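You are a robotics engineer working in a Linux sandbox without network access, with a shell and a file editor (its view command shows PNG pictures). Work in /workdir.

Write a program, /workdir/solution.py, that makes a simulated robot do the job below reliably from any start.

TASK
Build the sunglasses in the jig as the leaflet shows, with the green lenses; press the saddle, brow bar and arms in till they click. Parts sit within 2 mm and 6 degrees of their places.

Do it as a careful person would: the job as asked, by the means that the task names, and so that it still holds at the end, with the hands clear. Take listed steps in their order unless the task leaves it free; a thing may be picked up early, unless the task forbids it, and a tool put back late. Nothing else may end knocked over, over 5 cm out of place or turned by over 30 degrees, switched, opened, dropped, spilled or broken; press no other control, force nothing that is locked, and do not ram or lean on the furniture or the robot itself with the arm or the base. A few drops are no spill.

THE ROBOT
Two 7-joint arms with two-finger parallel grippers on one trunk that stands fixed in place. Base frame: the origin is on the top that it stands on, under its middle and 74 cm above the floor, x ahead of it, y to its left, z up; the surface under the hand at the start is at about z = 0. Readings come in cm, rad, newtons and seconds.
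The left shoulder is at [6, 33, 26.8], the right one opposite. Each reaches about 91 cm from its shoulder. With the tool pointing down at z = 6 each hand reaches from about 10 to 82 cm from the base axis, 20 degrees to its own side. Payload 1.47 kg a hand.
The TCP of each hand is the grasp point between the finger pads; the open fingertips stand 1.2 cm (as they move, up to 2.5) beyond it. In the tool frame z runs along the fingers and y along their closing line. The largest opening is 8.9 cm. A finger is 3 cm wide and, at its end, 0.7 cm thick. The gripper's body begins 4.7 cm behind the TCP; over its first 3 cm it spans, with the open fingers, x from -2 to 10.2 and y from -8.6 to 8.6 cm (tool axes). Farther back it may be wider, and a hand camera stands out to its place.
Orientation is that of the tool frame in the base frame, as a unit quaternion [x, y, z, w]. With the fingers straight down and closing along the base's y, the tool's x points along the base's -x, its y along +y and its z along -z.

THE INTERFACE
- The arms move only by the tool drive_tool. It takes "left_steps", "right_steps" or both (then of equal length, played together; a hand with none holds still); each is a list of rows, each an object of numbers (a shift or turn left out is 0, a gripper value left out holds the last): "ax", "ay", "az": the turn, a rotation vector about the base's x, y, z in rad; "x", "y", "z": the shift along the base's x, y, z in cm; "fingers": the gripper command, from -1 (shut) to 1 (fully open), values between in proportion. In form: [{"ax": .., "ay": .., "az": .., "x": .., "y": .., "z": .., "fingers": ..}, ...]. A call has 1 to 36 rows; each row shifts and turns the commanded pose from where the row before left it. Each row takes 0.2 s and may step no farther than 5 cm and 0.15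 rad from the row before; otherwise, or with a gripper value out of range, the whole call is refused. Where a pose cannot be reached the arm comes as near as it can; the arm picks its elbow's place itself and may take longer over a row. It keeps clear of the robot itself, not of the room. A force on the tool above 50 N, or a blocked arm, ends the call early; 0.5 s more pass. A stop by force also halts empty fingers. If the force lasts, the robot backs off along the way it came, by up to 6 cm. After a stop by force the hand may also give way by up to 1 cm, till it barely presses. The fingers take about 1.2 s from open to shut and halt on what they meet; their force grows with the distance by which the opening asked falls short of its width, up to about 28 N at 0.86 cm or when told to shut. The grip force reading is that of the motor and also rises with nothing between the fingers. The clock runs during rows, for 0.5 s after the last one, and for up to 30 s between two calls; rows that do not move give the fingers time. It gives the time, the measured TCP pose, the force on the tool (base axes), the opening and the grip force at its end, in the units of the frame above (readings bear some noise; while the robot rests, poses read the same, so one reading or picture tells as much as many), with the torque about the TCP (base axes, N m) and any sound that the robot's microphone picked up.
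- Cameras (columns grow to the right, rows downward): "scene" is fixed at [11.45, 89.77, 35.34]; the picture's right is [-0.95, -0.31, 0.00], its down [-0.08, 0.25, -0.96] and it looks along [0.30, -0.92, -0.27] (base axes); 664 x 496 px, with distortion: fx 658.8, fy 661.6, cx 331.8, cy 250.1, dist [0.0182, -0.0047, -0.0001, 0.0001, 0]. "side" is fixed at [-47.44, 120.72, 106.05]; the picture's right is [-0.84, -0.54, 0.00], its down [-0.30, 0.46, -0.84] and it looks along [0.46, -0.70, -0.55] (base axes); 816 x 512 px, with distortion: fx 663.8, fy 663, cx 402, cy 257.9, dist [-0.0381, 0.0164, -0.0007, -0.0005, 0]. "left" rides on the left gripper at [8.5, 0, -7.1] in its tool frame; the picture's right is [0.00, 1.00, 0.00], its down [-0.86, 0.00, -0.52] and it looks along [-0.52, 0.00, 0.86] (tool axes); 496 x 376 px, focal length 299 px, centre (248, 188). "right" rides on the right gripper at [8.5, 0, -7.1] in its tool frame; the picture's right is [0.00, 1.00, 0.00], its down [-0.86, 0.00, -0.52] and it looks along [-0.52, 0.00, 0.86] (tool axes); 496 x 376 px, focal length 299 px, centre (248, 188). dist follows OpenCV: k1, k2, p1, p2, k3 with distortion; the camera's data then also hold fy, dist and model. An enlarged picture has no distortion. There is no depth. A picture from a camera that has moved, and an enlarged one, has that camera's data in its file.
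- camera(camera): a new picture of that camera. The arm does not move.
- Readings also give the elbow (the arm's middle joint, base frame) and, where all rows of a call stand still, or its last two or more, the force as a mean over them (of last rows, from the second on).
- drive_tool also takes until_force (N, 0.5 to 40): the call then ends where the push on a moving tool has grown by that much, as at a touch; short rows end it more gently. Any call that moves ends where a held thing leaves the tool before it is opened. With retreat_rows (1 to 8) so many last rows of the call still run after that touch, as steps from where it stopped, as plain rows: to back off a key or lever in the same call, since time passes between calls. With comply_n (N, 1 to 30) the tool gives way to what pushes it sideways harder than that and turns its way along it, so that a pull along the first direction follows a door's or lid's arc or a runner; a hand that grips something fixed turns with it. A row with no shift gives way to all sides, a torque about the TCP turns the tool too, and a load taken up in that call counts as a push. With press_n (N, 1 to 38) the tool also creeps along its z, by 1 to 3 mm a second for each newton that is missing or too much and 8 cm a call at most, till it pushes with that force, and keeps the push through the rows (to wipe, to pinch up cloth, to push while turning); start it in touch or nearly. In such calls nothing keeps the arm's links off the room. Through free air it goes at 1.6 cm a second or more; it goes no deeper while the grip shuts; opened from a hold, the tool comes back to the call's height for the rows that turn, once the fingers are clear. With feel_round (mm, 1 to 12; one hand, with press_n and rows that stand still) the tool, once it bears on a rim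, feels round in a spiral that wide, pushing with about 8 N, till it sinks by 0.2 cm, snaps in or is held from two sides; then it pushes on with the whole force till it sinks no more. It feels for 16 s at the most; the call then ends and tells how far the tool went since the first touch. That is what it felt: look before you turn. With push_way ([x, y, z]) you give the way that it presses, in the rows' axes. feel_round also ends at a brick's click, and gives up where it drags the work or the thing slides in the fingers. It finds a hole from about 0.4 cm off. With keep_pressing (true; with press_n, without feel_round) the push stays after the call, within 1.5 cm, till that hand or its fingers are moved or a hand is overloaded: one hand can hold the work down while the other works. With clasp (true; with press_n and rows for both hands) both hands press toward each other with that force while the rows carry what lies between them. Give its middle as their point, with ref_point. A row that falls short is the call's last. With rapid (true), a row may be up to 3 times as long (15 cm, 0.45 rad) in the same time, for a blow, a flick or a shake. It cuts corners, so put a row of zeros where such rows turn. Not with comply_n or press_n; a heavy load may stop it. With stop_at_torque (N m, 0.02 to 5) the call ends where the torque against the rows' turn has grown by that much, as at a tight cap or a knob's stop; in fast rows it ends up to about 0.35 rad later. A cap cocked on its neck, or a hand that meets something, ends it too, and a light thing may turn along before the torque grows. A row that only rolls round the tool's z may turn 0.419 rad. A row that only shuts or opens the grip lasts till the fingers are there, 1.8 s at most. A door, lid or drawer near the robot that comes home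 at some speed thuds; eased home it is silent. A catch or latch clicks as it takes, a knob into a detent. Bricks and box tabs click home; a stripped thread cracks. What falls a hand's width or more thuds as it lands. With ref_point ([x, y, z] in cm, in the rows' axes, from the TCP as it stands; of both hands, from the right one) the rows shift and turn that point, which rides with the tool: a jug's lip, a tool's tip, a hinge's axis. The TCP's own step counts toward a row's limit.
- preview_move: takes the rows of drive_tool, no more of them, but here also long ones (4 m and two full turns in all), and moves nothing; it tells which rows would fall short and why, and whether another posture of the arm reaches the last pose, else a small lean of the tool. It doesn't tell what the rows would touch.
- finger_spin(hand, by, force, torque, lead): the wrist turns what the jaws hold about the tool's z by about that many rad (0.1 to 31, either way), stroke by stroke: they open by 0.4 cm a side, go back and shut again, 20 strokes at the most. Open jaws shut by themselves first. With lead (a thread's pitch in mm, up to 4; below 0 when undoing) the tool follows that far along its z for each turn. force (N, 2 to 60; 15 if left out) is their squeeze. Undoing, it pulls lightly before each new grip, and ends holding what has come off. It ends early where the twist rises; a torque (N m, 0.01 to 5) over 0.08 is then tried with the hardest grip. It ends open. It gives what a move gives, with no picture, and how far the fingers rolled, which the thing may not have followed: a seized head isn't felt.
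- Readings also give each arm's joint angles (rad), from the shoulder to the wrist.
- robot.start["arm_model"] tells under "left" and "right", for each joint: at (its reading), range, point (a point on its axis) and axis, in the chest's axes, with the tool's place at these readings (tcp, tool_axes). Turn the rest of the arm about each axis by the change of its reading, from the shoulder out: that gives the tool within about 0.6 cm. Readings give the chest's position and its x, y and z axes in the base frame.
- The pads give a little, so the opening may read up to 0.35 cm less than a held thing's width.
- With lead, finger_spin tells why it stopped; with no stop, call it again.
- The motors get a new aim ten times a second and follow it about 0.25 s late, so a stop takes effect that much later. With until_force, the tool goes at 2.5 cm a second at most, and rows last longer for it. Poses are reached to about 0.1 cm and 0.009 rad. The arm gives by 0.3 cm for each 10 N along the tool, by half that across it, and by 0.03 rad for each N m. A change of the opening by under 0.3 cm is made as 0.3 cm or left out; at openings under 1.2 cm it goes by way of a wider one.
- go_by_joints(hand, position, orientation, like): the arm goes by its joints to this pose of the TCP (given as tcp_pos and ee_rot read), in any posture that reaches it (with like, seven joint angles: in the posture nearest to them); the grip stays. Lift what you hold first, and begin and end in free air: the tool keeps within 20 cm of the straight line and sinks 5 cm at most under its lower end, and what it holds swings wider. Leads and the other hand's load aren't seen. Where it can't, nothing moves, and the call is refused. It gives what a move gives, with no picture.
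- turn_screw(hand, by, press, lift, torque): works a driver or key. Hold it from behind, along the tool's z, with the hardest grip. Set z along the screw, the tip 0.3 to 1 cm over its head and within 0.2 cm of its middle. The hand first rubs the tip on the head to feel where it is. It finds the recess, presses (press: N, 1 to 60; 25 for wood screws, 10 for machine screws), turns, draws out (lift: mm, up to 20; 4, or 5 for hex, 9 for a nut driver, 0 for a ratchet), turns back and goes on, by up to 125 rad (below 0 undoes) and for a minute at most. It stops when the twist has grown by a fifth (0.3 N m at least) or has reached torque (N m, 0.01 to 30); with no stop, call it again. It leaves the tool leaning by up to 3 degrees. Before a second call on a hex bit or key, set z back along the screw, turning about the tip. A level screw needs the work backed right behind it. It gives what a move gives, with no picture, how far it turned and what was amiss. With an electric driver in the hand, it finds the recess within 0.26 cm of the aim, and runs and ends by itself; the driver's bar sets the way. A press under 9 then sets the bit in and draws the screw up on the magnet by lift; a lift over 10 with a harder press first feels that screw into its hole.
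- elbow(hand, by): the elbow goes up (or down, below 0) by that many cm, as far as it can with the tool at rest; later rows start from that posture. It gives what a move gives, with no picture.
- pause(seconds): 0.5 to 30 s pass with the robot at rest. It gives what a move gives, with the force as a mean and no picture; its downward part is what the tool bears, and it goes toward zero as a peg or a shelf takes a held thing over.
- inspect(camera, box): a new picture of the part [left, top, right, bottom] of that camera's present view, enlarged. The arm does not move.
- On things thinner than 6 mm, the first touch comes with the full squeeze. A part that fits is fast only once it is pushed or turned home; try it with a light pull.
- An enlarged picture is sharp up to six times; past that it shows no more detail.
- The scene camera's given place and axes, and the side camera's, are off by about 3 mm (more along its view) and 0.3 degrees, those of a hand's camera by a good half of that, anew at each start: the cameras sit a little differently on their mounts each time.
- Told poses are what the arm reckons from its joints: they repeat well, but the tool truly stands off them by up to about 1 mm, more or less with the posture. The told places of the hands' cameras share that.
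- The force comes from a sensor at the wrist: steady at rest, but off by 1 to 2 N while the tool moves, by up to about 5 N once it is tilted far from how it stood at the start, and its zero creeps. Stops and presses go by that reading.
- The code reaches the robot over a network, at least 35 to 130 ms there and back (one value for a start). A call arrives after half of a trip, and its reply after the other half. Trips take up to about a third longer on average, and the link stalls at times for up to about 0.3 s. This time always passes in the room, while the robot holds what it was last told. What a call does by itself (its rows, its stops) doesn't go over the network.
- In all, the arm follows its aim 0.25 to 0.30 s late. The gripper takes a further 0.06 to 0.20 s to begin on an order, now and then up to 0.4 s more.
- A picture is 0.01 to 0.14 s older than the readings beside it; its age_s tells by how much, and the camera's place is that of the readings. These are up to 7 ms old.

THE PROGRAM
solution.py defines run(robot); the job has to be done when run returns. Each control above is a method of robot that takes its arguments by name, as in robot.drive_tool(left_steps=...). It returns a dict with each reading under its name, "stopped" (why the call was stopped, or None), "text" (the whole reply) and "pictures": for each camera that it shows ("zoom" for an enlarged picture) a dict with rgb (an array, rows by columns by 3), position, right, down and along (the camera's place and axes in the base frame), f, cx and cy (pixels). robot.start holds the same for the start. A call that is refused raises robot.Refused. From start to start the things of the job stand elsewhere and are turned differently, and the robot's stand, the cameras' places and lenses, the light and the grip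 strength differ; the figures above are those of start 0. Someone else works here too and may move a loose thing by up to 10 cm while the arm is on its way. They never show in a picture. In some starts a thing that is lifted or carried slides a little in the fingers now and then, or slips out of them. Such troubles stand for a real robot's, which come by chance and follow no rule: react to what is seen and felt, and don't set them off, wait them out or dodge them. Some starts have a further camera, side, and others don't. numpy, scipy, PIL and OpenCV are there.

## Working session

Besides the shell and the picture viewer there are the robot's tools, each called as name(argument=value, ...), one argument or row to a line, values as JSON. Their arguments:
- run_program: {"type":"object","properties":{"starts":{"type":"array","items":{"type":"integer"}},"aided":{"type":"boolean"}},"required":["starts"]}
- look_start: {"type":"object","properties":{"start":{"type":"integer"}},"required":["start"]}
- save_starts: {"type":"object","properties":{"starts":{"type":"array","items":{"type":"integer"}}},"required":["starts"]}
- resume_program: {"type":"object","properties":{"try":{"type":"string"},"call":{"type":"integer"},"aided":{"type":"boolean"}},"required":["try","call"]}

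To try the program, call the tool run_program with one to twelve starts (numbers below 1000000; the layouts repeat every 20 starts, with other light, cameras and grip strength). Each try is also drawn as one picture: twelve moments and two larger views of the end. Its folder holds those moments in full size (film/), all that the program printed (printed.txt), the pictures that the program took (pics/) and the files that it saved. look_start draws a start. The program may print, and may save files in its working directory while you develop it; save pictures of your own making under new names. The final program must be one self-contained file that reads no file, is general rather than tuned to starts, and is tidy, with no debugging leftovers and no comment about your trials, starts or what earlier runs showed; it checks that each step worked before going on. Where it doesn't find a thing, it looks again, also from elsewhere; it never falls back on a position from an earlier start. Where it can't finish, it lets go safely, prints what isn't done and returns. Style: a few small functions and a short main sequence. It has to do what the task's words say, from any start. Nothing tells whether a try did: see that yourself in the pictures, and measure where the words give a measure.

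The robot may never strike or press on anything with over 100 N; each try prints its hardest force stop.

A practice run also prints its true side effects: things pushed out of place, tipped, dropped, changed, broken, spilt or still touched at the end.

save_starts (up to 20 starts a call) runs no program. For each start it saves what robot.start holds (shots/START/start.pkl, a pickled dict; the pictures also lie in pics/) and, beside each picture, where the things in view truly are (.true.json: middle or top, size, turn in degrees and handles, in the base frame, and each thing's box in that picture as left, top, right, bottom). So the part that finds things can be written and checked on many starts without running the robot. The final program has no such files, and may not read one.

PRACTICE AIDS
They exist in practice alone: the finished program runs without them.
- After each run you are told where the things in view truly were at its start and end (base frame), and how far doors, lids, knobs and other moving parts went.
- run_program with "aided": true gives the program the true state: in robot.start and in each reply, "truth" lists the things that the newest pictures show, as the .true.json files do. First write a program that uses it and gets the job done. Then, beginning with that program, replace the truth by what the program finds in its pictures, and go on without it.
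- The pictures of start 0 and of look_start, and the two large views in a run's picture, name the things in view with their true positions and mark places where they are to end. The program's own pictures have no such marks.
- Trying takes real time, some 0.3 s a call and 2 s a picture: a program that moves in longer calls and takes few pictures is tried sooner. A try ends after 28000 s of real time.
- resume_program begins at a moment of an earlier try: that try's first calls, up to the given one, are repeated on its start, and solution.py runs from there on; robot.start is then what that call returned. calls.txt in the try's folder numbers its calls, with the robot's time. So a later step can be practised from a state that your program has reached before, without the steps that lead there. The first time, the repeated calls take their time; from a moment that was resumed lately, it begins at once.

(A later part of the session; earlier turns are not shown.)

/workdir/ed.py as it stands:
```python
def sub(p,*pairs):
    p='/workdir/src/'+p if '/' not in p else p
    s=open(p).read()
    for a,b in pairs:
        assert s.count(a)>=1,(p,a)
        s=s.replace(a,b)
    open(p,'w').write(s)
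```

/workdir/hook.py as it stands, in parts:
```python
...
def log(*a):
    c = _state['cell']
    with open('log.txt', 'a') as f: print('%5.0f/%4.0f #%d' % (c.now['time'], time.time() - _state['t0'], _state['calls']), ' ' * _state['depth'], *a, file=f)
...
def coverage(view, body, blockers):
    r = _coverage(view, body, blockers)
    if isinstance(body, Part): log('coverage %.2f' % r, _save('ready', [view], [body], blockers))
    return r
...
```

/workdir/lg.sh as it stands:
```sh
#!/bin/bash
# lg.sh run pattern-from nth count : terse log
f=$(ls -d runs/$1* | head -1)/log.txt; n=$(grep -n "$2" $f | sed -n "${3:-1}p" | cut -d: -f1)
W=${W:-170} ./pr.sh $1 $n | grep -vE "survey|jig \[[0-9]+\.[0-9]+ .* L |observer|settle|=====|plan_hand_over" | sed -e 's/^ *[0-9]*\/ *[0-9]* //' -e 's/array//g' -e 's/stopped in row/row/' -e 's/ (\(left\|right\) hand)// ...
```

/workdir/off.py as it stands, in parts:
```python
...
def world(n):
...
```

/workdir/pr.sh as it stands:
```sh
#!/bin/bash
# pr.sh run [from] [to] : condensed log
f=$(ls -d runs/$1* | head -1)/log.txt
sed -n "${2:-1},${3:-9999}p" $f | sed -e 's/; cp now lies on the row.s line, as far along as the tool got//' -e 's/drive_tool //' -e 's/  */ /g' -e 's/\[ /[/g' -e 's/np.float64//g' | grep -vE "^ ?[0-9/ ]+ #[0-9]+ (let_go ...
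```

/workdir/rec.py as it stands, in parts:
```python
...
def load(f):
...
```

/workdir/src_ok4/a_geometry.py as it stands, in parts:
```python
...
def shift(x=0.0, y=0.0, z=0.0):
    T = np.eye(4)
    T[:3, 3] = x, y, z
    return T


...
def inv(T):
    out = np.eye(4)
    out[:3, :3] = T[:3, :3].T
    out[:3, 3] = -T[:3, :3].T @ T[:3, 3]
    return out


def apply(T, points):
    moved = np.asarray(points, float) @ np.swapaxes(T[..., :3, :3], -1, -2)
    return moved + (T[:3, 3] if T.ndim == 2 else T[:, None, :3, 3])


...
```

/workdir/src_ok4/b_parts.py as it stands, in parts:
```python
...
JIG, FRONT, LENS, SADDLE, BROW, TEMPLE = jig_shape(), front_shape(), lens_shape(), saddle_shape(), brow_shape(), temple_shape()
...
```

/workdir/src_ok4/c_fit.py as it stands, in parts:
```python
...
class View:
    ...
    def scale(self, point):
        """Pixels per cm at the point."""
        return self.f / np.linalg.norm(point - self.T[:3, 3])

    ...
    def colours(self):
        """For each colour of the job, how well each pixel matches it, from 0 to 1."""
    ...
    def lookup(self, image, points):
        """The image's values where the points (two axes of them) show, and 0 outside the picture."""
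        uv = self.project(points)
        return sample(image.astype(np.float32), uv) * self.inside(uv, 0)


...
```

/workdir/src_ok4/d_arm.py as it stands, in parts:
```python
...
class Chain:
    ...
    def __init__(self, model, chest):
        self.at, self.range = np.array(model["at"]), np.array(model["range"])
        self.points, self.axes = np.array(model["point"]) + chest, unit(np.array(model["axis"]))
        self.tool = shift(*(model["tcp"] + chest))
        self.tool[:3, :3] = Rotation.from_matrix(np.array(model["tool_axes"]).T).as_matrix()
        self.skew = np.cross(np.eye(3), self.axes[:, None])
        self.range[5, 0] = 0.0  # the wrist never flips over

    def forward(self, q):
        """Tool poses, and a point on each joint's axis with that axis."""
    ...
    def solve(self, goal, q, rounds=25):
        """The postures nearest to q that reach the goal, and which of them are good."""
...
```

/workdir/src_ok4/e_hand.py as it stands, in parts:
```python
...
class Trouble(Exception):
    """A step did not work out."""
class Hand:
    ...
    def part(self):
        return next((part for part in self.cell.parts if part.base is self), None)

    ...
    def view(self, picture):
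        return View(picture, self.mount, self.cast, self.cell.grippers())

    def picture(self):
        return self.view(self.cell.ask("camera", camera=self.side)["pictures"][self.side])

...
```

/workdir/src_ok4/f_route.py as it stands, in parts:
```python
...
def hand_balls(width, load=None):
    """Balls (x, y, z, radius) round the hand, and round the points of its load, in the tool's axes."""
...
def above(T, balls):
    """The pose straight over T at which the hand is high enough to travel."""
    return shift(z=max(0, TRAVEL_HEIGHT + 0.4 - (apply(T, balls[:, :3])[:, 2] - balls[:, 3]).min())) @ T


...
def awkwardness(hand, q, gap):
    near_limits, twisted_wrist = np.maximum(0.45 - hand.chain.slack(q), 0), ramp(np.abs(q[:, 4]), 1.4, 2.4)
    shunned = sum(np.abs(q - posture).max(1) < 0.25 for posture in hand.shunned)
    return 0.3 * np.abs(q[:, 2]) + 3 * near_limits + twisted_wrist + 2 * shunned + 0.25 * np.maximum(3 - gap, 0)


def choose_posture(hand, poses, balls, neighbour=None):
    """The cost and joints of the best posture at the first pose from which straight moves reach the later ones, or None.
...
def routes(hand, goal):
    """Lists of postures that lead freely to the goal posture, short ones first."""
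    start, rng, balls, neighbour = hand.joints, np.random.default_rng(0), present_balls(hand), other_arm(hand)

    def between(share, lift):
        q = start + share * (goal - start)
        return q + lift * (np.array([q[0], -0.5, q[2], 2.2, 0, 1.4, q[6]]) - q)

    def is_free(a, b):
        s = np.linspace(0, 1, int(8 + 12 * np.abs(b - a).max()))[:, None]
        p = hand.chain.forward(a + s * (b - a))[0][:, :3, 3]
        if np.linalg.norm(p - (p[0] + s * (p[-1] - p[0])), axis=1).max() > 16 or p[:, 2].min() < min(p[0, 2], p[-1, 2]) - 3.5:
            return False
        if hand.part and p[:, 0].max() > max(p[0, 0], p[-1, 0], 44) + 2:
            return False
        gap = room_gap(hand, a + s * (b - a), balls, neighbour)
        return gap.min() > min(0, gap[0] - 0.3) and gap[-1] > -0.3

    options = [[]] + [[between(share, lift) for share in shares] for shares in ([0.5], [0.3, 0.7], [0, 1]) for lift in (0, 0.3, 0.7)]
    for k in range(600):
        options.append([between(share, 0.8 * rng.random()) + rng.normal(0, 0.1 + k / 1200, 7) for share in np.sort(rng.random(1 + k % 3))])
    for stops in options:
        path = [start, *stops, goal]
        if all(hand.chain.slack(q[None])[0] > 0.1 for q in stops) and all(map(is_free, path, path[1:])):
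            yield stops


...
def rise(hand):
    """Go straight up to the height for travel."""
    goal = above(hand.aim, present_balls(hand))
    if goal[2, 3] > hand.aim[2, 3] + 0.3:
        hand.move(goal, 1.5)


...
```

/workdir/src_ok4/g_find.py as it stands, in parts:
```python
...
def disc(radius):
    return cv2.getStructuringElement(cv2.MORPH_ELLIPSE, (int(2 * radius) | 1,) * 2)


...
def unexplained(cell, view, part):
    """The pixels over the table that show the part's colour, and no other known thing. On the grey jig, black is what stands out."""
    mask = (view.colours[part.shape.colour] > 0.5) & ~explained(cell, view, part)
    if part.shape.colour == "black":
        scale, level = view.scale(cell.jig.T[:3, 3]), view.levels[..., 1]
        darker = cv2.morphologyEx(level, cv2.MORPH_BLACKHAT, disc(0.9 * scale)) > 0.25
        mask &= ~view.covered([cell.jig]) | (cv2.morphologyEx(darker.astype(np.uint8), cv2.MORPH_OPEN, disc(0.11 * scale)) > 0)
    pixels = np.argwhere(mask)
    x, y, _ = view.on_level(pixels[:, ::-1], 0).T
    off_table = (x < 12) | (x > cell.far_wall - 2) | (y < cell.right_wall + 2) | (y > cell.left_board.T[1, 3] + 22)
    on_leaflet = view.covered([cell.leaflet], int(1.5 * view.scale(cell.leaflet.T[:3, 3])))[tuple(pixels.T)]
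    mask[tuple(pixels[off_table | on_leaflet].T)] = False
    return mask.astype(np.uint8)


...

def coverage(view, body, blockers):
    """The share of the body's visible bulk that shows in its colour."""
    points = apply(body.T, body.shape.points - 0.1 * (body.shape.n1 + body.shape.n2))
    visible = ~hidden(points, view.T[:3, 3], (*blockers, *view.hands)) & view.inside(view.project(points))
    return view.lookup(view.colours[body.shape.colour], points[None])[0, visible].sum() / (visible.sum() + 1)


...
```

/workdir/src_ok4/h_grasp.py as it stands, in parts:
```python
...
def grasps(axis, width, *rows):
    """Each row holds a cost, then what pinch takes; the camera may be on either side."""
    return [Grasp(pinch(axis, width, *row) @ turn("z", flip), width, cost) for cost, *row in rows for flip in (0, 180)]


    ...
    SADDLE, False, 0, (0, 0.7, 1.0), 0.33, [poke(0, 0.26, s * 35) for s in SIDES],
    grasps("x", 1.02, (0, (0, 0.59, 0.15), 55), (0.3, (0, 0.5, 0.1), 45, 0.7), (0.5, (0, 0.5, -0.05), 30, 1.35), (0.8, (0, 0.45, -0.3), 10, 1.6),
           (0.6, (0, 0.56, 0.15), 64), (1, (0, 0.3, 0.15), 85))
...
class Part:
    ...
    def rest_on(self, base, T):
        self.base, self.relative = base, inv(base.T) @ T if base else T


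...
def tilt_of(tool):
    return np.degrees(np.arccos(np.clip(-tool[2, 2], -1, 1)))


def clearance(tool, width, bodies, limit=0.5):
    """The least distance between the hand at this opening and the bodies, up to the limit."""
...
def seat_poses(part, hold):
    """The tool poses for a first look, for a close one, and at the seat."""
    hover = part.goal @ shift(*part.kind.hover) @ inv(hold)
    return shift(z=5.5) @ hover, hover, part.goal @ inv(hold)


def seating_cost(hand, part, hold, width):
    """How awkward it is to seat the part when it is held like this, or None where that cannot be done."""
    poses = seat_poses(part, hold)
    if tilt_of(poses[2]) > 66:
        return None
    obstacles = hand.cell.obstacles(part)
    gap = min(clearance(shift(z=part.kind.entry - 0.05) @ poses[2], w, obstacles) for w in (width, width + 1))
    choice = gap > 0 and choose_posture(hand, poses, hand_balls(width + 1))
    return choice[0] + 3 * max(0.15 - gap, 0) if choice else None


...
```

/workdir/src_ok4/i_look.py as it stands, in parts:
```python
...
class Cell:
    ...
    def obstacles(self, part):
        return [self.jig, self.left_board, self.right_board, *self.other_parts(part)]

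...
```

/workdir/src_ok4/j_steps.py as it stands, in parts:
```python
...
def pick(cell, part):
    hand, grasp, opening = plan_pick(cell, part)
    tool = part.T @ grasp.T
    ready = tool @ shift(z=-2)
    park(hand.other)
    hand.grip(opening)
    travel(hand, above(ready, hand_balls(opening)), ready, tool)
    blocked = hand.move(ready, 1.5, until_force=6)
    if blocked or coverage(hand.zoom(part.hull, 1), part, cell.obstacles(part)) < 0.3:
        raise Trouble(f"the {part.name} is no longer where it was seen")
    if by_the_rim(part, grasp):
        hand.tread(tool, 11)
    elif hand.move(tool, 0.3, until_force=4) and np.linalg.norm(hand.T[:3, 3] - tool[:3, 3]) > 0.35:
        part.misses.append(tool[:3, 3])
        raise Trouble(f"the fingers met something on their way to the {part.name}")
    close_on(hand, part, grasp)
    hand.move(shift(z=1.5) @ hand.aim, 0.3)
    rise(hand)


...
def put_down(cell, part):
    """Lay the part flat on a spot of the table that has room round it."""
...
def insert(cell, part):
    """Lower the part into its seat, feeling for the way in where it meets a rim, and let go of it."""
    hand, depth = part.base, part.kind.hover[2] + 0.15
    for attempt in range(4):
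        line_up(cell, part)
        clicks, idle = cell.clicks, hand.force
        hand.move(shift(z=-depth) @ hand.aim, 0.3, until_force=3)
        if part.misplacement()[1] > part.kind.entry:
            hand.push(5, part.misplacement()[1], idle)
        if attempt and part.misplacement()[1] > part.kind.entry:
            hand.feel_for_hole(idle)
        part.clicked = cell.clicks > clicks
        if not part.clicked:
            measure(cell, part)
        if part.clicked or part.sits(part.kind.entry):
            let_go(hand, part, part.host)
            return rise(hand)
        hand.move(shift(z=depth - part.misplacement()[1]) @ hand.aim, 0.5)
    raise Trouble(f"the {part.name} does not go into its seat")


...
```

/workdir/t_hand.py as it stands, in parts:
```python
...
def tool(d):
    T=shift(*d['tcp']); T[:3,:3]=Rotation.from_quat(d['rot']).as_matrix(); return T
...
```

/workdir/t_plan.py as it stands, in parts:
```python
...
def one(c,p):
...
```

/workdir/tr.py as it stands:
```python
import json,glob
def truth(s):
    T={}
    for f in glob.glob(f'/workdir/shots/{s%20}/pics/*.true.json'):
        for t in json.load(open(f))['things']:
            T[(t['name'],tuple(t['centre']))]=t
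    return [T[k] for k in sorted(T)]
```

```bash
cd /workdir && grep -n -B9 "found no way" runs/057_start217/log.txt | sed -e 's/  */ /g' -e 's/array//g' | cut -c1-260 | head -40; echo; for r in 043_start160 043_start168 043_start166; do grep -E "Trouble" runs/$r/printed.txt; done; grep -c REFUSED runs/057*/log.txt
```

```text
47- 138/ 159 #93 >> drive_tool {'until_force': 3} stopped in row 13 (right hand): FORCE; cp now lies on the row's line, as far along as the tool got [30.01 -2.88 6.63] [-0.1 -0.1 0.3]
48- 141/ 161 #95 meas d015_lens [0.67] moved [-0.02 -0. -0. 0.01 -0.07 0.07] vs seat [-0.02 -0.02 -0.02 -0.02 0. 0.19] jig [0.01 0.01 0.02 0.02] 0.56/42 0.66/87 | 0.67/210 0.80/66
49- 141/ 161 #95 let_go green lens
50- 145/ 166 #100 meas d016_lens [0.76] moved [-0.01 -0.05 0.03 -1.23 0.16 0.3 ] vs seat [-0.01 -0.06 -0.01 -1.22 0.14 0.47] jig [-0.01 -0. 0.01 -0.03] 0.55/42 0.72/96 | 0.76/194 0.80/157
51- 145/ 166 #100 ===== green lens state 100
52- 145/ 166 #100 locate green lens
53- 156/ 175 #107 seen d017_lens [0.74] (([ 23.15, -19.7 , 3.32]), 'low 1.42', ([ 0.01, -0.09, -0.07, -1.06, 0.34, -0.42]))
54- 156/ 175 #107 plan_pick green lens
55- 156/ 176 #107 right grasp 1 w0.22 open 1.62 tilt 1
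56: 158/ 177 #108 REFUSED go_by_joints it found no way there; nothing moved [ 23.64 -16.21 14.83] [ 0.89 -0.52 0. 2.74 -0.16 1.14 -0.5 ] -> [ 23.24 -19.72 10.66] [-0.25 -1.21 1. 2.96 0.95 1.34 1.3 ]
57: 160/ 178 #109 REFUSED go_by_joints it found no way there; nothing moved [ 20.25 -16.6 15.75] [ 0.33 -0.87 0.49 2.85 0.39 1.24 0.41] -> [ 23.24 -19.72 10.66] [-0.25 -1.21 1. 2.96 0.95 1.34 1.3 ]
58: 161/ 179 #110 REFUSED go_by_joints it found no way there; nothing moved [ 22.71 -14.72 18.19] [ 0.06 -0.86 0.73 2.69 0.45 1.31 0.87] -> [ 23.24 -19.72 10.66] [-0.25 -1.21 1. 2.96 0.95 1.34 1.3 ]
59: 162/ 180 #111 REFUSED go_by_joints it found no way there; nothing moved [ 27.82 -11.83 23.69] [-0.1 -0.66 0.87 2.39 0.21 1.38 1.09] -> [ 23.24 -19.72 10.66] [-0.25 -1.21 1. 2.96 0.95 1.34 1.3 ]
60: 164/ 182 #113 REFUSED go_by_joints it found no way there; nothing moved [ 22.91 -16.8 13.78] [-0.2 -1.05 0.95 2.79 0.73 1.35 1.24] -> [ 23.24 -19.72 10.66] [-0.25 -1.21 1. 2.96 0.95 1.34 1.3 ]
61: 164/ 182 #113 REFUSED go_by_joints it found no way there; nothing moved [ 22.91 -16.8 13.78] [-0.2 -1.05 0.95 2.79 0.73 1.35 1.24] -> [ 23.24 -19.72 10.66] [-0.25 -1.21 1. 2.96 0.95 1.34 1.3 ]
62: 165/ 183 #114 REFUSED go_by_joints it found no way there; nothing moved [ 22.94 -18.24 12.12] [-0.22 -1.12 0.97 2.88 0.83 1.33 1.27] -> [ 23.24 -19.72 10.66] [-0.25 -1.21 1. 2.96 0.95 1.34 1.3 ]
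63: 166/ 184 #115 REFUSED go_by_joints it found no way there; nothing moved [ 23.69 -16.28 14.99] [-0.21 -0.95 0.96 2.71 0.61 1.34 1.31] -> [ 23.24 -19.72 10.66] [-0.25 -1.21 1. 2.96 0.95 1.34 1.3 ]
64: 168/ 185 #116 REFUSED go_by_joints it found no way there; nothing moved [ 28.34 -12.68 22.01] [-0.22 -0.66 0.97 2.39 0.22 1.38 1.31] -> [ 23.24 -19.72 10.66] [-0.25 -1.21 1. 2.96 0.95 1.34 1.3 ]
65: 170/ 186 #118 REFUSED go_by_joints it found no way there; nothing moved [ 23.15 -17.4 13.32] [-0.21 -1.02 0.97 2.79 0.71 1.33 1.33] -> [ 23.24 -19.72 10.66] [-0.25 -1.21 1. 2.96 0.95 1.34 1.3 ]
66: 170/ 186 #118 REFUSED go_by_joints it found no way there; nothing moved [ 23.15 -17.4 13.32] [-0.21 -1.02 0.97 2.79 0.71 1.33 1.33] -> [ 23.24 -19.72 10.66] [-0.25 -1.21 1. 2.96 0.95 1.34 1.3 ]
67: 171/ 187 #119 REFUSED go_by_joints it found no way there; nothing moved [ 23.04 -18.59 11.86] [-0.25 -1.15 1. 2.88 0.85 1.35 1.3 ] -> [ 23.24 -19.72 10.66] [-0.25 -1.21 1. 2.96 0.95 1.34 1.3 ]
68: 172/ 188 #120 REFUSED go_by_joints it found no way there; nothing moved [ 23.68 -16.47 14.83] [-0.23 -0.95 0.98 2.7 0.61 1.35 1.32] -> [ 23.24 -19.72 10.66] [-0.25 -1.21 1. 2.96 0.95 1.34 1.3 ]
69: 173/ 189 #121 REFUSED go_by_joints it found no way there; nothing moved [ 28.29 -12.83 21.81] [-0.22 -0.66 0.98 2.39 0.22 1.38 1.32] -> [ 23.24 -19.72 10.66] [-0.25 -1.21 1. 2.96 0.95 1.34 1.3 ]
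70: 175/ 191 #123 REFUSED go_by_joints it found no way there; nothing moved [ 23.15 -17.49 13.23] [-0.22 -1.02 0.97 2.79 0.7 1.33 1.33] -> [ 23.24 -19.72 10.66] [-0.25 -1.21 1. 2.96 0.95 1.34 1.3 ]
71: 175/ 191 #123 !!!!! TROUBLE the right arm found no way
72- 175/ 191 #123 survey 
73- 182/ 197 #127 jig [ 35.96 0.63 -90.24] L [ 37.28 30.25 -96.38] R [ 33.21 -26.01 -79.63] leaf [52. -7. -2.] -59.0 74.0
74- 182/ 197 #127 ===== green lens state 127
75- 182/ 197 #127 locate green lens
76- 189/ 202 #131 seen d018_lens [0.73] (([ 23.13, -19.7 , 3.32]), 'low 1.42', ([ 0. , -0. , 0. , -0.11, 0.04, -0.05]))
77- 189/ 202 #131 plan_pick green lens
78- 189/ 203 #131 right grasp 0 w0.22 open 1.62 tilt 1
79: 192/ 205 #132 REFUSED go_by_joints it found no way there; nothing moved [ 23.46 -16.15 14.7 ] [ 0.9 -0.52 -0.01 2.74 -0.15 1.15 -0.49] -> [ 23.23 -19.72 10.66] [-0.25 -1.21 1. 2.96 0.95 1.34 -1.84]
80: 193/ 206 #133 REFUSED go_by_joints it found no way there; nothing moved [ 20.14 -16.54 15.75] [ 0.3 -0.87 0.51 2.85 0.41 1.25 -1.18] -> [ 23.23 -19.72 10.66] [-0.25 -1.21 1. 2.96 0.95 1.34 -1.84]
81: 194/ 207 #134 REFUSED go_by_joints it found no way there; nothing moved [ 22.65 -14.73 18.03] [ 0.01 -0.89 0.76 2.69 0.49 1.33 -1.52] -> [ 23.23 -19.72 10.66] [-0.25 -1.21 1. 2.96 0.95 1.34 -1.84]
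82: 196/ 208 #135 REFUSED go_by_joints it found no way there; nothing moved [ 27.87 -11.98 23.48] [-0.1 -0.65 0.86 2.39 0.2 1.37 -1.66] -> [ 23.23 -19.72 10.66] [-0.25 -1.21 1. 2.96 0.95 1.34 -1.84]
83: 198/ 210 #137 REFUSED go_by_joints it found no way there; nothing moved [ 22.91 -16.88 13.81] [-0.15 -0.99 0.91 2.8 0.67 1.3 -1.74] -> [ 23.23 -19.72 10.66] [-0.25 -1.21 1. 2.96 0.95 1.34 -1.84]
84: 198/ 210 #137 REFUSED go_by_joints it found no way there; nothing moved [ 22.91 -16.88 13.81] [-0.15 -0.99 0.91 2.8 0.67 1.3 -1.74] -> [ 23.23 -19.72 10.66] [-0.25 -1.21 1. 2.96 0.95 1.34 -1.84]
85: 199/ 211 #138 REFUSED go_by_joints it found no way there; nothing moved [ 22.8 -18.2 12.1] [-0.15 -1.04 0.91 2.89 0.77 1.27 -1.74] -> [ 23.23 -19.72 10.66] [-0.25 -1.21 1. 2.96 0.95 1.34 -1.84]
86: 200/ 211 #139 REFUSED go_by_joints it found no way there; nothing moved [ 23.74 -16.09 15.15] [-0.15 -0.89 0.92 2.71 0.56 1.3 -1.75] -> [ 23.23 -19.72 10.66] [-0.25 -1.21 1. 2.96 0.95 1.34 -1.84]

Trouble: the nose saddle could not be gripped in a way that suits its seat
Trouble: the nose saddle could not be gripped in a way that suits its seat
Trouble: the nose saddle could not be gripped in a way that suits its seat
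runs/057_start207/log.txt:0
runs/057_start209/log.txt:0
runs/057_start210/log.txt:0
runs/057_start211/log.txt:0
runs/057_start213/log.txt:0
runs/057_start214/log.txt:0
runs/057_start217/log.txt:30
runs/057_start218/log.txt:0
runs/057_start219/log.txt:0
```

```bash
cd /workdir && cat runs/*/log.txt | grep REFUSED | sed -e 's/.*nothing moved//' -e 's/.*->//' -e 's/  */ /g' | sort | uniq -c | sort -k1nr | head -40; python - <<'E'
import pickle,numpy as np
d=pickle.load(open('shots/0/start.pkl','rb'))['arm_model']
print(np.array(d['right']['range']).round(2).tolist())
E
grep -n -B12 "could not be gripped" runs/043_start160/log.txt | sed -e 's/  */ /g' -e 's/array//g' | cut -c1-220
```

```text
     15  [ 23.23 -19.72 10.66] [-0.25 -1.21 1. 2.96 0.95 1.34 -1.84]
     15  [ 23.24 -19.72 10.66] [-0.25 -1.21 1. 2.96 0.95 1.34 1.3 ]
      1  [ 24.94 -19.99 23.4 ] [ 0.83 -0.57 0.02 2.53 -0.23 1.53 -0.02]
      1  [ 26.17 -16.04 26.05] [ 0.83 -0.55 0.02 2.43 -0.16 1.49 -0.02]
      1  [ 27.66 -10.98 30.28] [ 0.83 -0.52 0.02 2.3 -0.07 1.44 -0.02]
      1  [ 28.25 -22.58 39.67] [ 0.31 -0.58 -0. 2.06 0.13 1.86 -2.55]
      1  [21.11 -2.7 11.02] [-0.21 0.47 1.3 2.22 -0.24 1.31 -2.58]
      1  [31.14 3.41 21.95] [ 0.41 -0.49 0.06 2.81 1.5 0.93 2.6 ]
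[[-3.05, 3.05], [-2.02, 2.06], [-3.05, 3.05], [-0.05, 3.16], [-3.05, 3.05], [-1.66, 3.11], [-3.05, 3.05]]
73- 236/ 224 #158 coverage 1.00 d022_ready
74- 239/ 226 #159 close_on nose saddle
75- 241/ 227 #160 width 1.04
76- 243/ 229 #162 carry nose saddle
77- 255/ 240 #167 observer right [-90. 90.] 96 tilt 40
78- 255/ 241 #169 meas d023_saddle [0.66] moved [ 0.01 0.17 0.04 -1.4 0.21 0.04] vs seat [-0.03 0.9 6.53 -1.53 0.2 -0.2 ] jig [-0.01 -0.03 -0.02 0.03] 0.73/108 | 0.62/75 0.68/101
79- 255/ 241 #169 hand_over nose saddle
80- 255/ 241 #169 plan_hand_over nose saddle
81- 255/ 241 #169 None
82- 255/ 241 #169 put_down nose saddle
83- 268/ 257 #176 >> drive_tool {'until_force': 3} stopped in row 18 (left hand): FORCE; cp now lies on the row's line, as far along as the tool got [24. -0. 3.85] [ 0.4 -0.2 0.2]
84- 272/ 257 #176 let_go nose saddle
85: 276/ 259 #179 !!!!! TROUBLE the nose saddle could not be gripped in a way that suits its seat
```

```bash
cd /workdir && cat > t_sl.py <<'E'
import re,glob,sys,numpy as np
for f in sorted(sum([glob.glob('runs/%s*/log.txt'%r) for r in sys.argv[1:]],[])):
    held=False;n=0
    for l in open(f):
        if ' width ' in l: held=True;n=0
        if 'let_go' in l or 'TROUBLE' in l: held=False
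        m=re.search(r'meas d\d+_(\w+) .*?moved \[(.*?)\]',l) or re.search(r'seen d\d+_(\w+) .*low.*?\[(.*?)\]',l)
        if m and held:
            v=np.array(m[2].split(),float); n+=1
            if abs(v[5])>170: continue
            if np.abs(v[:3]).max()>0.17 or np.abs(v[3:]).max()>2.5: print(f[5:17],m[1],n,l.split('/')[0].strip(),v)
E
python t_sl.py 04[0-4] 057
```

```text
043_start160 lens 1 200 [-0.19 -0.02  0.    0.14  0.01 -0.14]
043_start160 saddle 3 320 [-0.000e+00 -1.500e-01 -1.200e-01 -1.822e+01  1.000e-02  1.000e-02]
043_start160 saddle 4 324 [-0.02  0.09  0.12 18.38 -0.08  0.22]
043_start162 front 1 90 [-0.03  0.03 -0.5  -0.03 -0.11 -0.05]
043_start168 lens 1 194 [-0.16  0.04 -0.24  0.02  1.15  0.17]Traceback (most recent call last):
  File "/workdir/t_sl.py", line 9, in <module>
    v=np.array(m[2].split(),float); n+=1
ValueError: could not convert string to float: '-0.03,'
```

```bash
cd /workdir && sed -i "s/m\[2\].split()/m[2].replace(',',' ').split()/" t_sl.py && python t_sl.py 04[0-4] 057 | sed 's/  */ /g'
```

```text
043_start160 lens 1 200 [-0.19 -0.02 0. 0.14 0.01 -0.14]
043_start160 saddle 3 320 [-0.000e+00 -1.500e-01 -1.200e-01 -1.822e+01 1.000e-02 1.000e-02]
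043_start160 saddle 4 324 [-0.02 0.09 0.12 18.38 -0.08 0.22]
043_start162 front 1 90 [-0.03 0.03 -0.5 -0.03 -0.11 -0.05]
043_start168 lens 1 194 [-0.16 0.04 -0.24 0.02 1.15 0.17]
043_start172 lens 1 170 [-0.07 0.02 -0.4 -0.41 -0.1 0.25]
043_start172 lens 1 219 [-0.06 0.05 -0.37 -0.02 1.6 0.31]
044_start180 front 1 128 [-0.06 0.08 -0.28 0.18 3.74 0.07]
044_start180 lens 1 329 [-0.01 0.08 -0.27 0.26 -0.16 -0.17]
044_start180 lens 1 351 [-0. -0.07 0.24 -0.21 -0.66 0.31]
044_start180 saddle 1 945 [0.2 0.12 0.17 2.44 0.14 0.09]
044_start180 saddle 1 992 [ -0.06 0.06 -0.26 -10.34 14.25 -0.69]
044_start180 bar 1 1102 [ 0.05 0.21 0.04 0.26 -0.29 -1.67]
044_start187 bar 1 860 [-0.19 -0.03 -0.04 0.32 0.07 -0.15]
044_start194 front 1 188 [-0.01 0.32 0. -0.12 0.29 2.67]
044_start194 front 1 216 [ 0.11 0.05 -0.28 0.35 -0.51 0.09]
044_start194 arm 1 1518 [-0.33 -0.01 0.4 -1.9 -0.04 0.07]
044_start194 arm 2 1520 [-0.13 -0.1 0.28 -2.53 0.48 0.04]
044_start194 arm 1 1547 [ 0.35 0.02 0.81 -0.31 8.09 0.21]
057_start207 front 1 92 [-0. -0.27 -0.3 -4. -0.09 -0.11]
057_start207 lens 1 207 [-0.02 0.02 -0.75 0.01 0.77 0.1 ]
057_start210 front 1 92 [-0.13 0.02 -0.96 0.02 -0.11 0.04]
057_start210 lens 1 194 [-0.11 0.02 -0.46 -0.09 0.53 0.19]
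057_start211 saddle 5 269 [-0.02 -0.14 -0.56 -4.02 0.08 0.13]
057_start211 saddle 6 273 [ 0.01 0.13 0.65 2.5 -0.06 -0.02]
057_start211 bar 1 332 [-0. -0.03 -0.24 0.44 -0.23 0.28]
057_start211 arm 1 404 [ 0.07 -0.05 0.15 0.18 2.61 0.03]
057_start213 bar 1 327 [ 0.01 -0.05 0.2 0.25 2.25 -0.27]
057_start213 arm 1 407 [ 0.09 -0.03 0.09 0.16 2.65 0.07]
057_start214 lens 1 179 [-0.17 -0.02 -0.4 0.08 -0.29 -0.04]
057_start217 front 1 85 [-0.02 0.23 -0.19 2.35 -0.38 -0.08]
057_start217 lens 1 132 [ 0.08 -0.08 0.19 -0.03 0.5 -0.34]
057_start217 lens 1 246 [-0.1 0.02 0.19 0.1 -0. -0.1 ]
057_start218 lens 1 213 [-0.02 0.05 -0.43 0.03 0.23 0.1 ]
057_start219 bar 1 294 [ 0.04 0.01 -0.28 0.38 -0.01 -0.01]
```

```bash
cd /workdir && cat > t_dd.py <<'E'
import re,glob,sys,numpy as np
for f in sorted(glob.glob('runs/04[4-9]*/log.txt')+glob.glob('runs/05[0-6]*/log.txt')):
    at=None
    for l in open(f):
        m=re.search(r'INJECT drop at \[(.*?)\]',l)
        if m: at=np.array(m[1].split(),float)
        m=re.search(r'seen d\d+_(\w+) .*?array\(\[(.*?)\]',l)
        if m and at is not None:
            p=np.array(m[2].replace(',',' ').split(),float); print(m[1],'h%.0f d%.0f'%(at[2],np.linalg.norm((p-at)[:2])),end=' | '); at=None
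print()
E
python t_dd.py; sed -n 1,60p runs/057_start207/calls.txt | awk '{print $2-p, $4; p=$2}' | tr '\n' ';' | cut -c1-600
```

```text
front h11 d0 | lens h13 d1 | saddle h14 d17 | saddle h17 d4 | bar h11 d1 | arm h10 d4 | arm h12 d3 | front h10 d2 | lens h11 d10 | lens h13 d9 | saddle h10 d7 | bar h10 d1 | arm h12 d0 | arm h12 d0 | front h13 d0 | lens h13 d14 | saddle h9 d50 | saddle h10 d3 | bar h11 d1 | arm h10 d0 | arm h12 d50 | front h11 d1 | lens h11 d11 | lens h13 d10 | saddle h10 d3 | bar h11 d0 | arm h11 d3 | arm h12 d0 | 
1.5 go_by_joints;2.4 go_by_joints;0.1 camera;0.2 camera;3.1 go_by_joints;0.2 inspect;6.3 go_by_joints;0.2 inspect;1.6 go_by_joints;1.6 go_by_joints;0.2 inspect;5 go_by_joints;2 go_by_joints;0.1 inspect;5.8 go_by_joints;0.1 inspect;2.7 go_by_joints;0.1 inspect;4.5 go_by_joints;0.3 camera;0.2 camera;4.7 go_by_joints;0.1 inspect;3.9 go_by_joints;1.6 go_by_joints;0.1 camera;1.3 go_by_joints;0.2 inspect;2.9 go_by_joints;0.2 inspect;4.2 go_by_joints;0.2 camera;1.9 go_by_joints;0.1 inspect;2.5 go_by_joints;0.1 inspect;3.4 go_by_joints;0.2 inspect;1.7 go_by_joints;0.2 inspect;5.2 drive_tool;1.7 go_by_
```

```bash
cd /workdir && W=150 ./lg.sh 044_start189 "INJECT" 3 22
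```

```text
#300 INJECT drop at [20.36 -10.21 8.85]
#302 !! injected drop of green lens
#302 GAVE UP green lens
#308 seen d042_saddle [0.82] (([40.37, 35.16, 1.59]), 'low 1.27', ([0. , 0.01, 0.07, 0.32, 0.38, -0.05]))
#308 left grasp 0 w1.02 open 2.42 tilt 17
#312 coverage 1.00 d043_ready
#314 width 1.0
#318 INJECT drop at [26.75 3.49 10. ]
#319 >> {} heard: thud [28.88 3.51 12.63] [-0.3 -0.7 0.4]
#320 !! injected drop of nose saddle
#326 blobs b044 [[30, 3]]
#330 seen d045_saddle [0.0, 0.83] (([30.01, 2.81, 1.75]), 'low 1.43', '')
#330 left grasp 0 w1.02 open 2.42 tilt 17
#334 coverage 1.00 d046_ready
#336 width 1.0
#346 meas d047_saddle [0.69] moved [-0.03 -0.05 -0.02 -1.15 -0.06 0.17] vs seat [-0.03 0.65 6.51 -0.93 0.16 0.15] jig [0.05 0.07 -0.01 -0.11
#350 meas d048_saddle [0.68] moved [0.02 -0.01 -0.01 0.67 -0.14 0.12] vs seat [-0.01 0.69 0.97 0.86 -0.36 0.28] jig [0.01 0.02 0. -0.11] 0.5
#352 >> uf3 row 4: FORCE [27.47 0.55 7.03] [-0.1 -0.7 1.4]
#354 meas d049_saddle [0.63] moved [0.03 0.01 -0.03 -0.65 -0.12 -0.01] vs seat [-0.02 0. 0.1 -0.47 -0.08 0.26] jig [0. 0.01 0.01 0.02] 0.60/
#357 press nose saddle
#375 >> {} heard: snap [23.43 0.31 8.24] [-0.9 0.7 25.1]
#376 push 10 fz max 24.6 last 2.5 lat max 3.3 moved [-0.07 0.01 -0.5 ]
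```

```bash
cd /workdir && cat off.py | head -50; cat pl.sh; cat t_plan.py
```

```text
"""offline planner harness: kinematic robot, true poses"""
import glob,pickle,time,sys,types
for f in sorted(glob.glob('/workdir/src/[a-z]_*.py')): exec(compile(open(f).read(),f,'exec'))
from tr import truth
np.set_printoptions(precision=2,suppress=True,linewidth=200)
def tw(T):
    v=to_twist(T); return np.r_[v[:3],np.degrees(v[3:])]
def pose(t): return shift(*t['centre'][:2])@turn('z',t['yaw'])
class Refused(Exception): pass
class Fake:
    Refused=Refused
    def __init__(s,n):
        s.start=pickle.load(open(f'/workdir/shots/{n%20}/start.pkl','rb')); s.start.pop('pictures'); s.start['text']=''; s.now=dict(s.start); s.jumps=0
    def put(s,side,T,q):
        s.now=dict(s.now); s.now[side+'_tcp_pos']=T[:3,3]; s.now[side+'_ee_rot']=Rotation.from_matrix(T[:3,:3]).as_quat(); s.now[side+'_joint angles']=q
    def go_by_joints(s,hand,position,orientation,like):
        T=shift(*position); T[:3,:3]=Rotation.from_quat(orientation).as_matrix(); s.put(hand,T,np.array(like)); s.jumps+=1; return s.now
    def drive_tool(s,**a):
        side='left' if 'left_steps' in a else 'right'; h=s.cell.hands[side=='right']; T=h.T; q=h.joints
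        for r in a[side+'_steps']:
            p=T[:3,3]+[r['x'],r['y'],r['z']]; T=from_twist([0,0,0,r['ax'],r['ay'],r['az']])@T; T[:3,3]=p
            q,ok=h.chain.solve(T,q); q=q[0]
            if not ok[0]: print('   !! unreachable row',side)
            if 'fingers' in r: s.now=dict(s.now); s.now[side+'_width']=max((r['fingers']+1)*WIDE_OPEN/2,getattr(s,'hold',{}).get(side,0))
        s.put(side,T,q); return s.now
def world(n):
    r=Fake(n); c=Cell(r); r.cell=c; r.hold={}; T={t['name']:t for t in truth(n)}
    c.jig.T=pose(T['frame jig']); c.left_board.T=pose(T['left sunglasses parts board']); c.right_board.T=pose(T['right sunglasses parts board'])
    c.leaflet=Body(LEAFLET,pose(T['sunglasses leaflet'])@turn('z',90)@shift(-9.65)); c.right_wall=c.jig.T[1,3]-59.5; c.far_wall=c.jig.T[0,3]+38
    c.brow.rest_on(c.left_board,c.left_board.T@shift(0,.5,2.6))
    for t,x in zip(c.temples,(8.2,2)): t.rest_on(c.right_board,c.right_board.T@shift(x,-6.48,3.6)@turn('z',90))
    c.spares=[Part('spare',LENS_KIND,None,None) for _ in 'ab']
    for p,y in zip(c.lenses+c.spares,(-8.85,2.75,-3.05,8.55)): p.rest_on(c.right_board,c.right_board.T@shift(-8.17,y,1.5))
    for p in c.front,c.saddle:
        t=T[p.name]; P=pickle.load(open('/workdir/v/poses.pkl','rb')).get((n%20,p.name))
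        if P is None: P=shift(*t['centre'])@turn('z',t['yaw'])@turn('x',t['tilt'])@shift(*-p.shape.middle)
        p.rest_on(c.table,P)
    return c
export OMP_NUM_THREADS=1 OPENBLAS_NUM_THREADS=1
(python t_plan.py 0 1 2 3 4 5 6 7 8 9 > v/p1.txt 2>&1 & python t_plan.py 10 11 12 13 14 15 16 17 18 19 > v/p2.txt 2>&1; wait); cat v/p1.txt v/p2.txt | sed 's/ o1.4//g; s/ t0//g; s/ t40 M//g; s/ obs 180(0)//g; s/ obs 264(90)//g;s/ [0-2]s//g'
from off import *
import off
def gname(p,g): return 'g%d'%[x is g for x in p.kind.grasps].index(True)
off.coverage=lambda *a:1
Hand.zoom=lambda *a:None
notes=[]
def fake_measure(c,p,first=False,views=None):
    if first: notes.append('M')
off.measure=off.track=fake_measure; off.fit=lambda *a:None
def wrap(name,f2):
    f=getattr(off,name)
    def g(*a,**k):
        r=f(*a,**k); f2(r,*a,**k); return r
    setattr(off,name,g)
wrap('plan_pick',lambda r,c,p:(notes.append('%s %s o%.1f t%.0f'%(r[0].side[0],gname(p,r[1]),r[2]-r[1].width,tilt_of(p.T@r[1].T))),c.robot.hold.update({r[0].side:r[1].width})))
wrap('plan_hand_over',lambda r,g,p:(notes.append('HO '+(gname(p,r[0]) if r else 'none')),r and g.cell.robot.hold.update({g.other.side:r[0].width})))
wrap('go_and_face',lambda r,h,pts,hd,*a,**k:k.get('sink') and notes.append('obs %d(%d) t%.0f'%(r,hd[0]%180,tilt_of(h.T))))
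wrap('let_go',lambda r,h,*a:h.cell.robot.hold.clear())
off.recognise=lambda c,p,*a:p.T
def one(c,p):
    notes.clear(); t=time.time(); j=c.robot.jumps
    try:
        for k in range(3):
            try:
                if not p.held: off.look_closely(c,p,p.hull,[p.T]); off.pick(c,p)
                off.carry(c,p); break
            except Trouble as e:
                notes.append('(%s %s)'%(str(e)[-22:],p.T[:2,3].round()))
                if k==2: raise
                park_both(c)
        h=p.base; h.move(seat_poses(p,p.relative)[2]); off.let_go(h,p,p.host); rise(h)
        if p.kind.presses:
            j0=c.robot.jumps; off.press(c,p,p.kind.presses[0]); notes.append('' if c.robot.jumps>j0 else '!!!nopress'); off.close_views(c,p,p.hull,facing(p.T))
    except Trouble as e: notes.append('!!!!!!'+str(e)); c.robot.hold.clear()
    p.rest_on(p.host,p.goal); p.done=True
    return '%s: %s j%d %.0fs'%(p.name.split()[-1],' '.join(notes),c.robot.jumps-j,time.time()-t)
if __name__=='__main__':
  for n in map(int,sys.argv[1:]):
    c=world(n); park_both(c)
    print(n,' | '.join(one(c,p) for p in c.parts),flush=True)
```

```bash
cd /workdir && cat > t_gap.py <<'E'
from off import *
c=world(7)
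for p in c.parts:
    out=[]
    for i,g in enumerate(p.kind.grasps[::2]):
        poses=seat_poses(p,inv(g.T))
        if tilt_of(poses[2])>66: continue
        out.append('%d:%.2f'%(2*i,min(clearance(shift(z=p.kind.entry-0.05)@poses[2],w,c.obstacles(p)) for w in (g.width,g.width+1))))
    print(p.name,*out); p.rest_on(p.host,p.goal); p.done=True
E
python t_gap.py
```

```text
frame front 0:0.50 2:0.50 4:0.50 6:0.50 8:0.50 10:0.50 12:0.50 14:0.50 16:0.50 18:0.50 20:0.50 24:0.50 26:0.50 28:0.50
green lens 0:0.50 2:0.50 4:0.26 6:0.26 14:-0.56 24:-0.39
green lens 0:0.50 2:0.50 4:0.26 6:0.26 14:-0.39 24:-1.66
nose saddle 0:0.18 2:-0.01 4:0.08 6:0.16 8:0.20 14:-0.34 18:-0.27
brow bar 0:0.31 2:0.31 8:0.31
temple arm 0:0.12 2:0.07 4:0.16 6:0.50 8:0.50 10:0.50
temple arm 0:0.13 2:0.07 4:0.16 6:0.50 8:0.50 10:0.50
```

```bash
cd /workdir && cat > e_tmp.py <<'E'
from ed import sub
sub('d_arm.py',("        self.range[5, 0] = 0.0  # the wrist never flips over\n","        self.range[5, 0] = 0.0  # the wrist never flips over\n        self.range[3, 1] = 3.0  # the elbow never folds up fully\n"))
sub('f_route.py',("sum(np.abs(q - posture).max(1) < 0.25","sum(np.abs(q - posture)[:, :6].max(1) < 0.25"),
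("""    def is_free(a, b):""","""    def halfway():
        first, T, last = hand.chain.forward([start, between(0.5, 0), goal])[0]
        T[:3, 3] = (first + last)[:3, 3] / 2
        return hand.chain.solve(T, between(0.5, 0))[0][0]

    def is_free(a, b):"""),
("""    options = [[]] + [[between""","""    options = [[halfway()], []] if hand.part and np.abs(goal - start).max() > 0.5 else [[]]
    options += [[between"""),
("freely to the goal posture, short ones first.","freely to the goal posture: short ones first, and with a load a level one."))
sub('g_find.py',("""def coverage(view, body, blockers):
    \"\"\"The share of the body's visible bulk that shows in its colour.\"\"\"""","""def coverage(view, body, blockers, reach=0.0):
    \"\"\"The share of the body's visible bulk that has its colour within that reach (cm) in the picture.\"\"\""""),
("""    return view.lookup(view.colours[body.shape.colour], points[None])[0, visible].sum() / (visible.sum() + 1)""",
"""    colour = cv2.dilate(view.colours[body.shape.colour], disc(reach * view.scale(points.mean(0))))
    return view.lookup(colour, points[None])[0, visible].sum() / (visible.sum() + 1)"""),
("""    off_table = (x < 12) | (x > cell""","""    nearest = 12 if part.shape.colour == "black" else -10
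    off_table = (x < nearest) | (x > cell"""))
sub('j_steps.py',("""cell.obstacles(part)) < 0.3:
""","""cell.obstacles(part), 0.2) < 0.3:
        part.misses.append(tool[:3, 3])
"""),
("""    raise Trouble(f"the {part.name} does not go into its seat")""","""    if part.shape is not LENS:
        rise(hand)
        put_down(cell, part)
    raise Trouble(f"the {part.name} does not go into its seat")"""))
sub('h_grasp.py',("    return shift(z=5.5) @ hover, hover,","    return above(hover, hand_balls(1, apply(hold, part.shape.hull))), hover,"),
("    choice = gap > 0 and choose_posture(hand, poses, hand_balls(width + 1))\n    return choice[0] + 3 * max(0.15 - gap, 0)","    choice = gap > -0.08 and choose_posture(hand, poses, hand_balls(width + 1))\n    return choice[0] + 3 * max(0.15 - gap, 0)"),
("(0.3, (0, 0.5, 0.1), 45, 0.7)","(0.3, (0, 0.57, 0.15), 45, 0.7)"))
E
python e_tmp.py && sed -i 's/^def coverage(view, body, blockers):/def coverage(view, body, blockers, *a):/; s/r = _coverage(view, body, blockers)/r = _coverage(view, body, blockers, *a)/' hook.py && python t_gap.py | grep saddle && time bash pl.sh | cut -c1-330
```

```text
nose saddle 0:0.18 2:0.07 4:0.08 6:0.16 8:0.20 14:-0.34 18:-0.27
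0 front: l g13 t25 j6 | lens: r g6 t20 j8 | lens: r g1 j10 | saddle: l g1 t17 obs 96(90)  j19 3s | bar: l g1  j14 | arm: r g7 t30  j15 | arm: r g7 t30  j12
1 front: l g0 j8 | lens: r g6 t20 j9 | lens: r g0 j10 | saddle: l g1 t17 obs 96(90)  j20 | bar: l g0  j14 | arm: r g7 t30  j15 | arm: r g7 t30  j12
2 front: r g12 t25 j13 | lens: r g6 t20 j10 | lens: r g1 j11 | saddle: l g1 t17 obs 96(90)  j20 | bar: l g1  j14 | arm: r g7 t30  j16 | arm: r g7 t30  j12
3 front: l g0 t1 j6 | lens: r g0 j10 | lens: r g1 j11 | saddle: l g5 t42 obs 84(90)  j17 | bar: l g0  j13 | arm: r g7 t30  j16 | arm: r g7 t30  j16
4 front: l g21 t25 obs 12(90) t28 M j7 5s | lens: l g1 j12 | lens: r g1 j10 | saddle: l g1 t17 obs 312(90) t15 M  j21 | bar: l g1  j14 | arm: r g7 t30  j16 | arm: r g7 t30  j12
5 front: l g21 t25 obs 336(90) t28 M j8 | lens: l g1 j12 | lens: r g1 j11 | saddle: l g1 t17 obs 96(90)  j19 | bar: l g1  j13 | arm: r g7 t30  j17 | arm: r g7 t30  j16
6 front: l g1 t1 j5 | lens: r g0 j9 | lens: r g1 obs 180(179) j11 | saddle: l g9 t9 HO none (ay that suits its seat [16. -6.]) r g0 t9  j23 7s | bar: l g1  j12 | arm: r g7 t30  j16 | arm: r g7 t30  j16
   !! unreachable row right
   !! unreachable row right
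   !! unreachable row right
   !! unreachable row right
   !! unreachable row right
7 front: l g21 t25 obs 12(90) t28 M j7 4s | lens: l g6 t20 j11 | lens: r g0 j10 | saddle: l g1 t18 obs 312(90) t15 M  j21 | bar: l g1  j14 | arm: r g7 t30  j16 | arm: r g7 t30  j12
8 front: l g0 t1 j8 | lens: r g6 t20 j9 | lens: r g1 j10 | saddle: l g0 t14 obs 96(90)  j17 | bar: l g1  j14 | arm: r g7 t30  j14 | arm: r g7 t30  j12
9 front: l g21 t25 obs 324(90) j7 | lens: l g1 j12 | lens: r g1 j11 | saddle: l g0 t17 obs 96(90)  j20 3s | bar: l g1  j14 | arm: r g7 t30  j16 | arm: r g7 t30  j12
10 front: l g1 j8 | lens: r g6 t20 j10 | lens: r g0 j10 | saddle: l g1 t17 obs 96(90)  j20 | bar: l g1  j14 | arm: r g7 t30  j15 | arm: r g7 t30  j12
11 front: l g1 j8 | lens: r g6 t20 j10 | lens: r g1 j10 | saddle: l g0 t18 obs 96(90)  j17 | bar: l g0  j14 | arm: r g7 t30  j14 | arm: r g7 t30  j12
12 front: l g38 t2 HO g0 M j13 8s | lens: l g7 t20 j17 | lens: r g1 j8 | saddle: l g5 t43 obs 84(90)  j20 | bar: l g3  j14 | arm: r g7 t30  j14 | arm: r g7 t30  j12
13 front: l g0 j8 | lens: r g6 t20 j9 | lens: r g1 j10 | saddle: l g1 t17 obs 96(90)  j19 | bar: l g1  j14 | arm: r g7 t30  j14 | arm: r g7 t30  j12
14 front: l g12 t25 j6 | lens: r g1 j10 | lens: r g0 j10 | saddle: l g0 t17 obs 96(90)  j17 | bar: l g0  j14 | arm: r g7 t30  j14 | arm: r g7 t30  j12
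15 front: l g12 t25 j7 | lens: r g1 j10 | lens: r g0 j11 | saddle: l g16 o0.7 HO g6 M obs 36(90)  j19 3s | bar: l g0  j14 | arm: r g7 t30  j16 | arm: r g7 t30  j12
Traceback (most recent call last):
  File "/workdir/t_plan.py", line 40, in <module>
    print(n,' | '.join(one(c,p) for p in c.parts),flush=True)
            ~~~~~~~~~~^^^^^^^^^^^^^^^^^^^^^^^^^^^
  File "/workdir/t_plan.py", line 40, in <genexpr>
    print(n,' | '.join(one(c,p) for p in c.parts),flush=True)
                       ~~~^^^^^
  File "/workdir/t_plan.py", line 25, in one
    if not p.held: off.look_closely(c,p,p.hull,[p.T]); off.pick(c,p)
                                                       ~~~~~~~~^^^^^
  File "/workdir/src/j_steps.py", line 24, in pick
    hand, grasp, opening = plan_pick(cell, part)
                           ~~~~~~~~~^^^^^^^^^^^^
  File "/workdir/t_plan.py", line 13, in g
    r=f(*a,**k); f2(r,*a,**k); return r
                 ~~^^^^^^^^^^
  File "/workdir/t_plan.py", line 15, in <lambda>
    wrap('plan_pick',lambda r,c,p:(notes.append('%s %s o%.1f t%.0f'%(r[0].side[0],gname(p,r[1]),r[2]-r[1].width,tilt_of(p.T@r[1].T))),c.robot.hold.update({r[0].side:r[1].width})))
                                                                                  ~~~~~^^^^^^^^
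  File "/workdir/t_plan.py", line 3, in gname
    def gname(p,g): return 'g%d'%[x is g for x in p.kind.grasps].index(True)
                                 ~~~~~~~~~~~~~~~~~~~~~~~~~~~~~~~~~~~~~^^^^^^
ValueError: True is not in list
real	1m25.224s
user	2m16.352s
sys	0m1.638s
```

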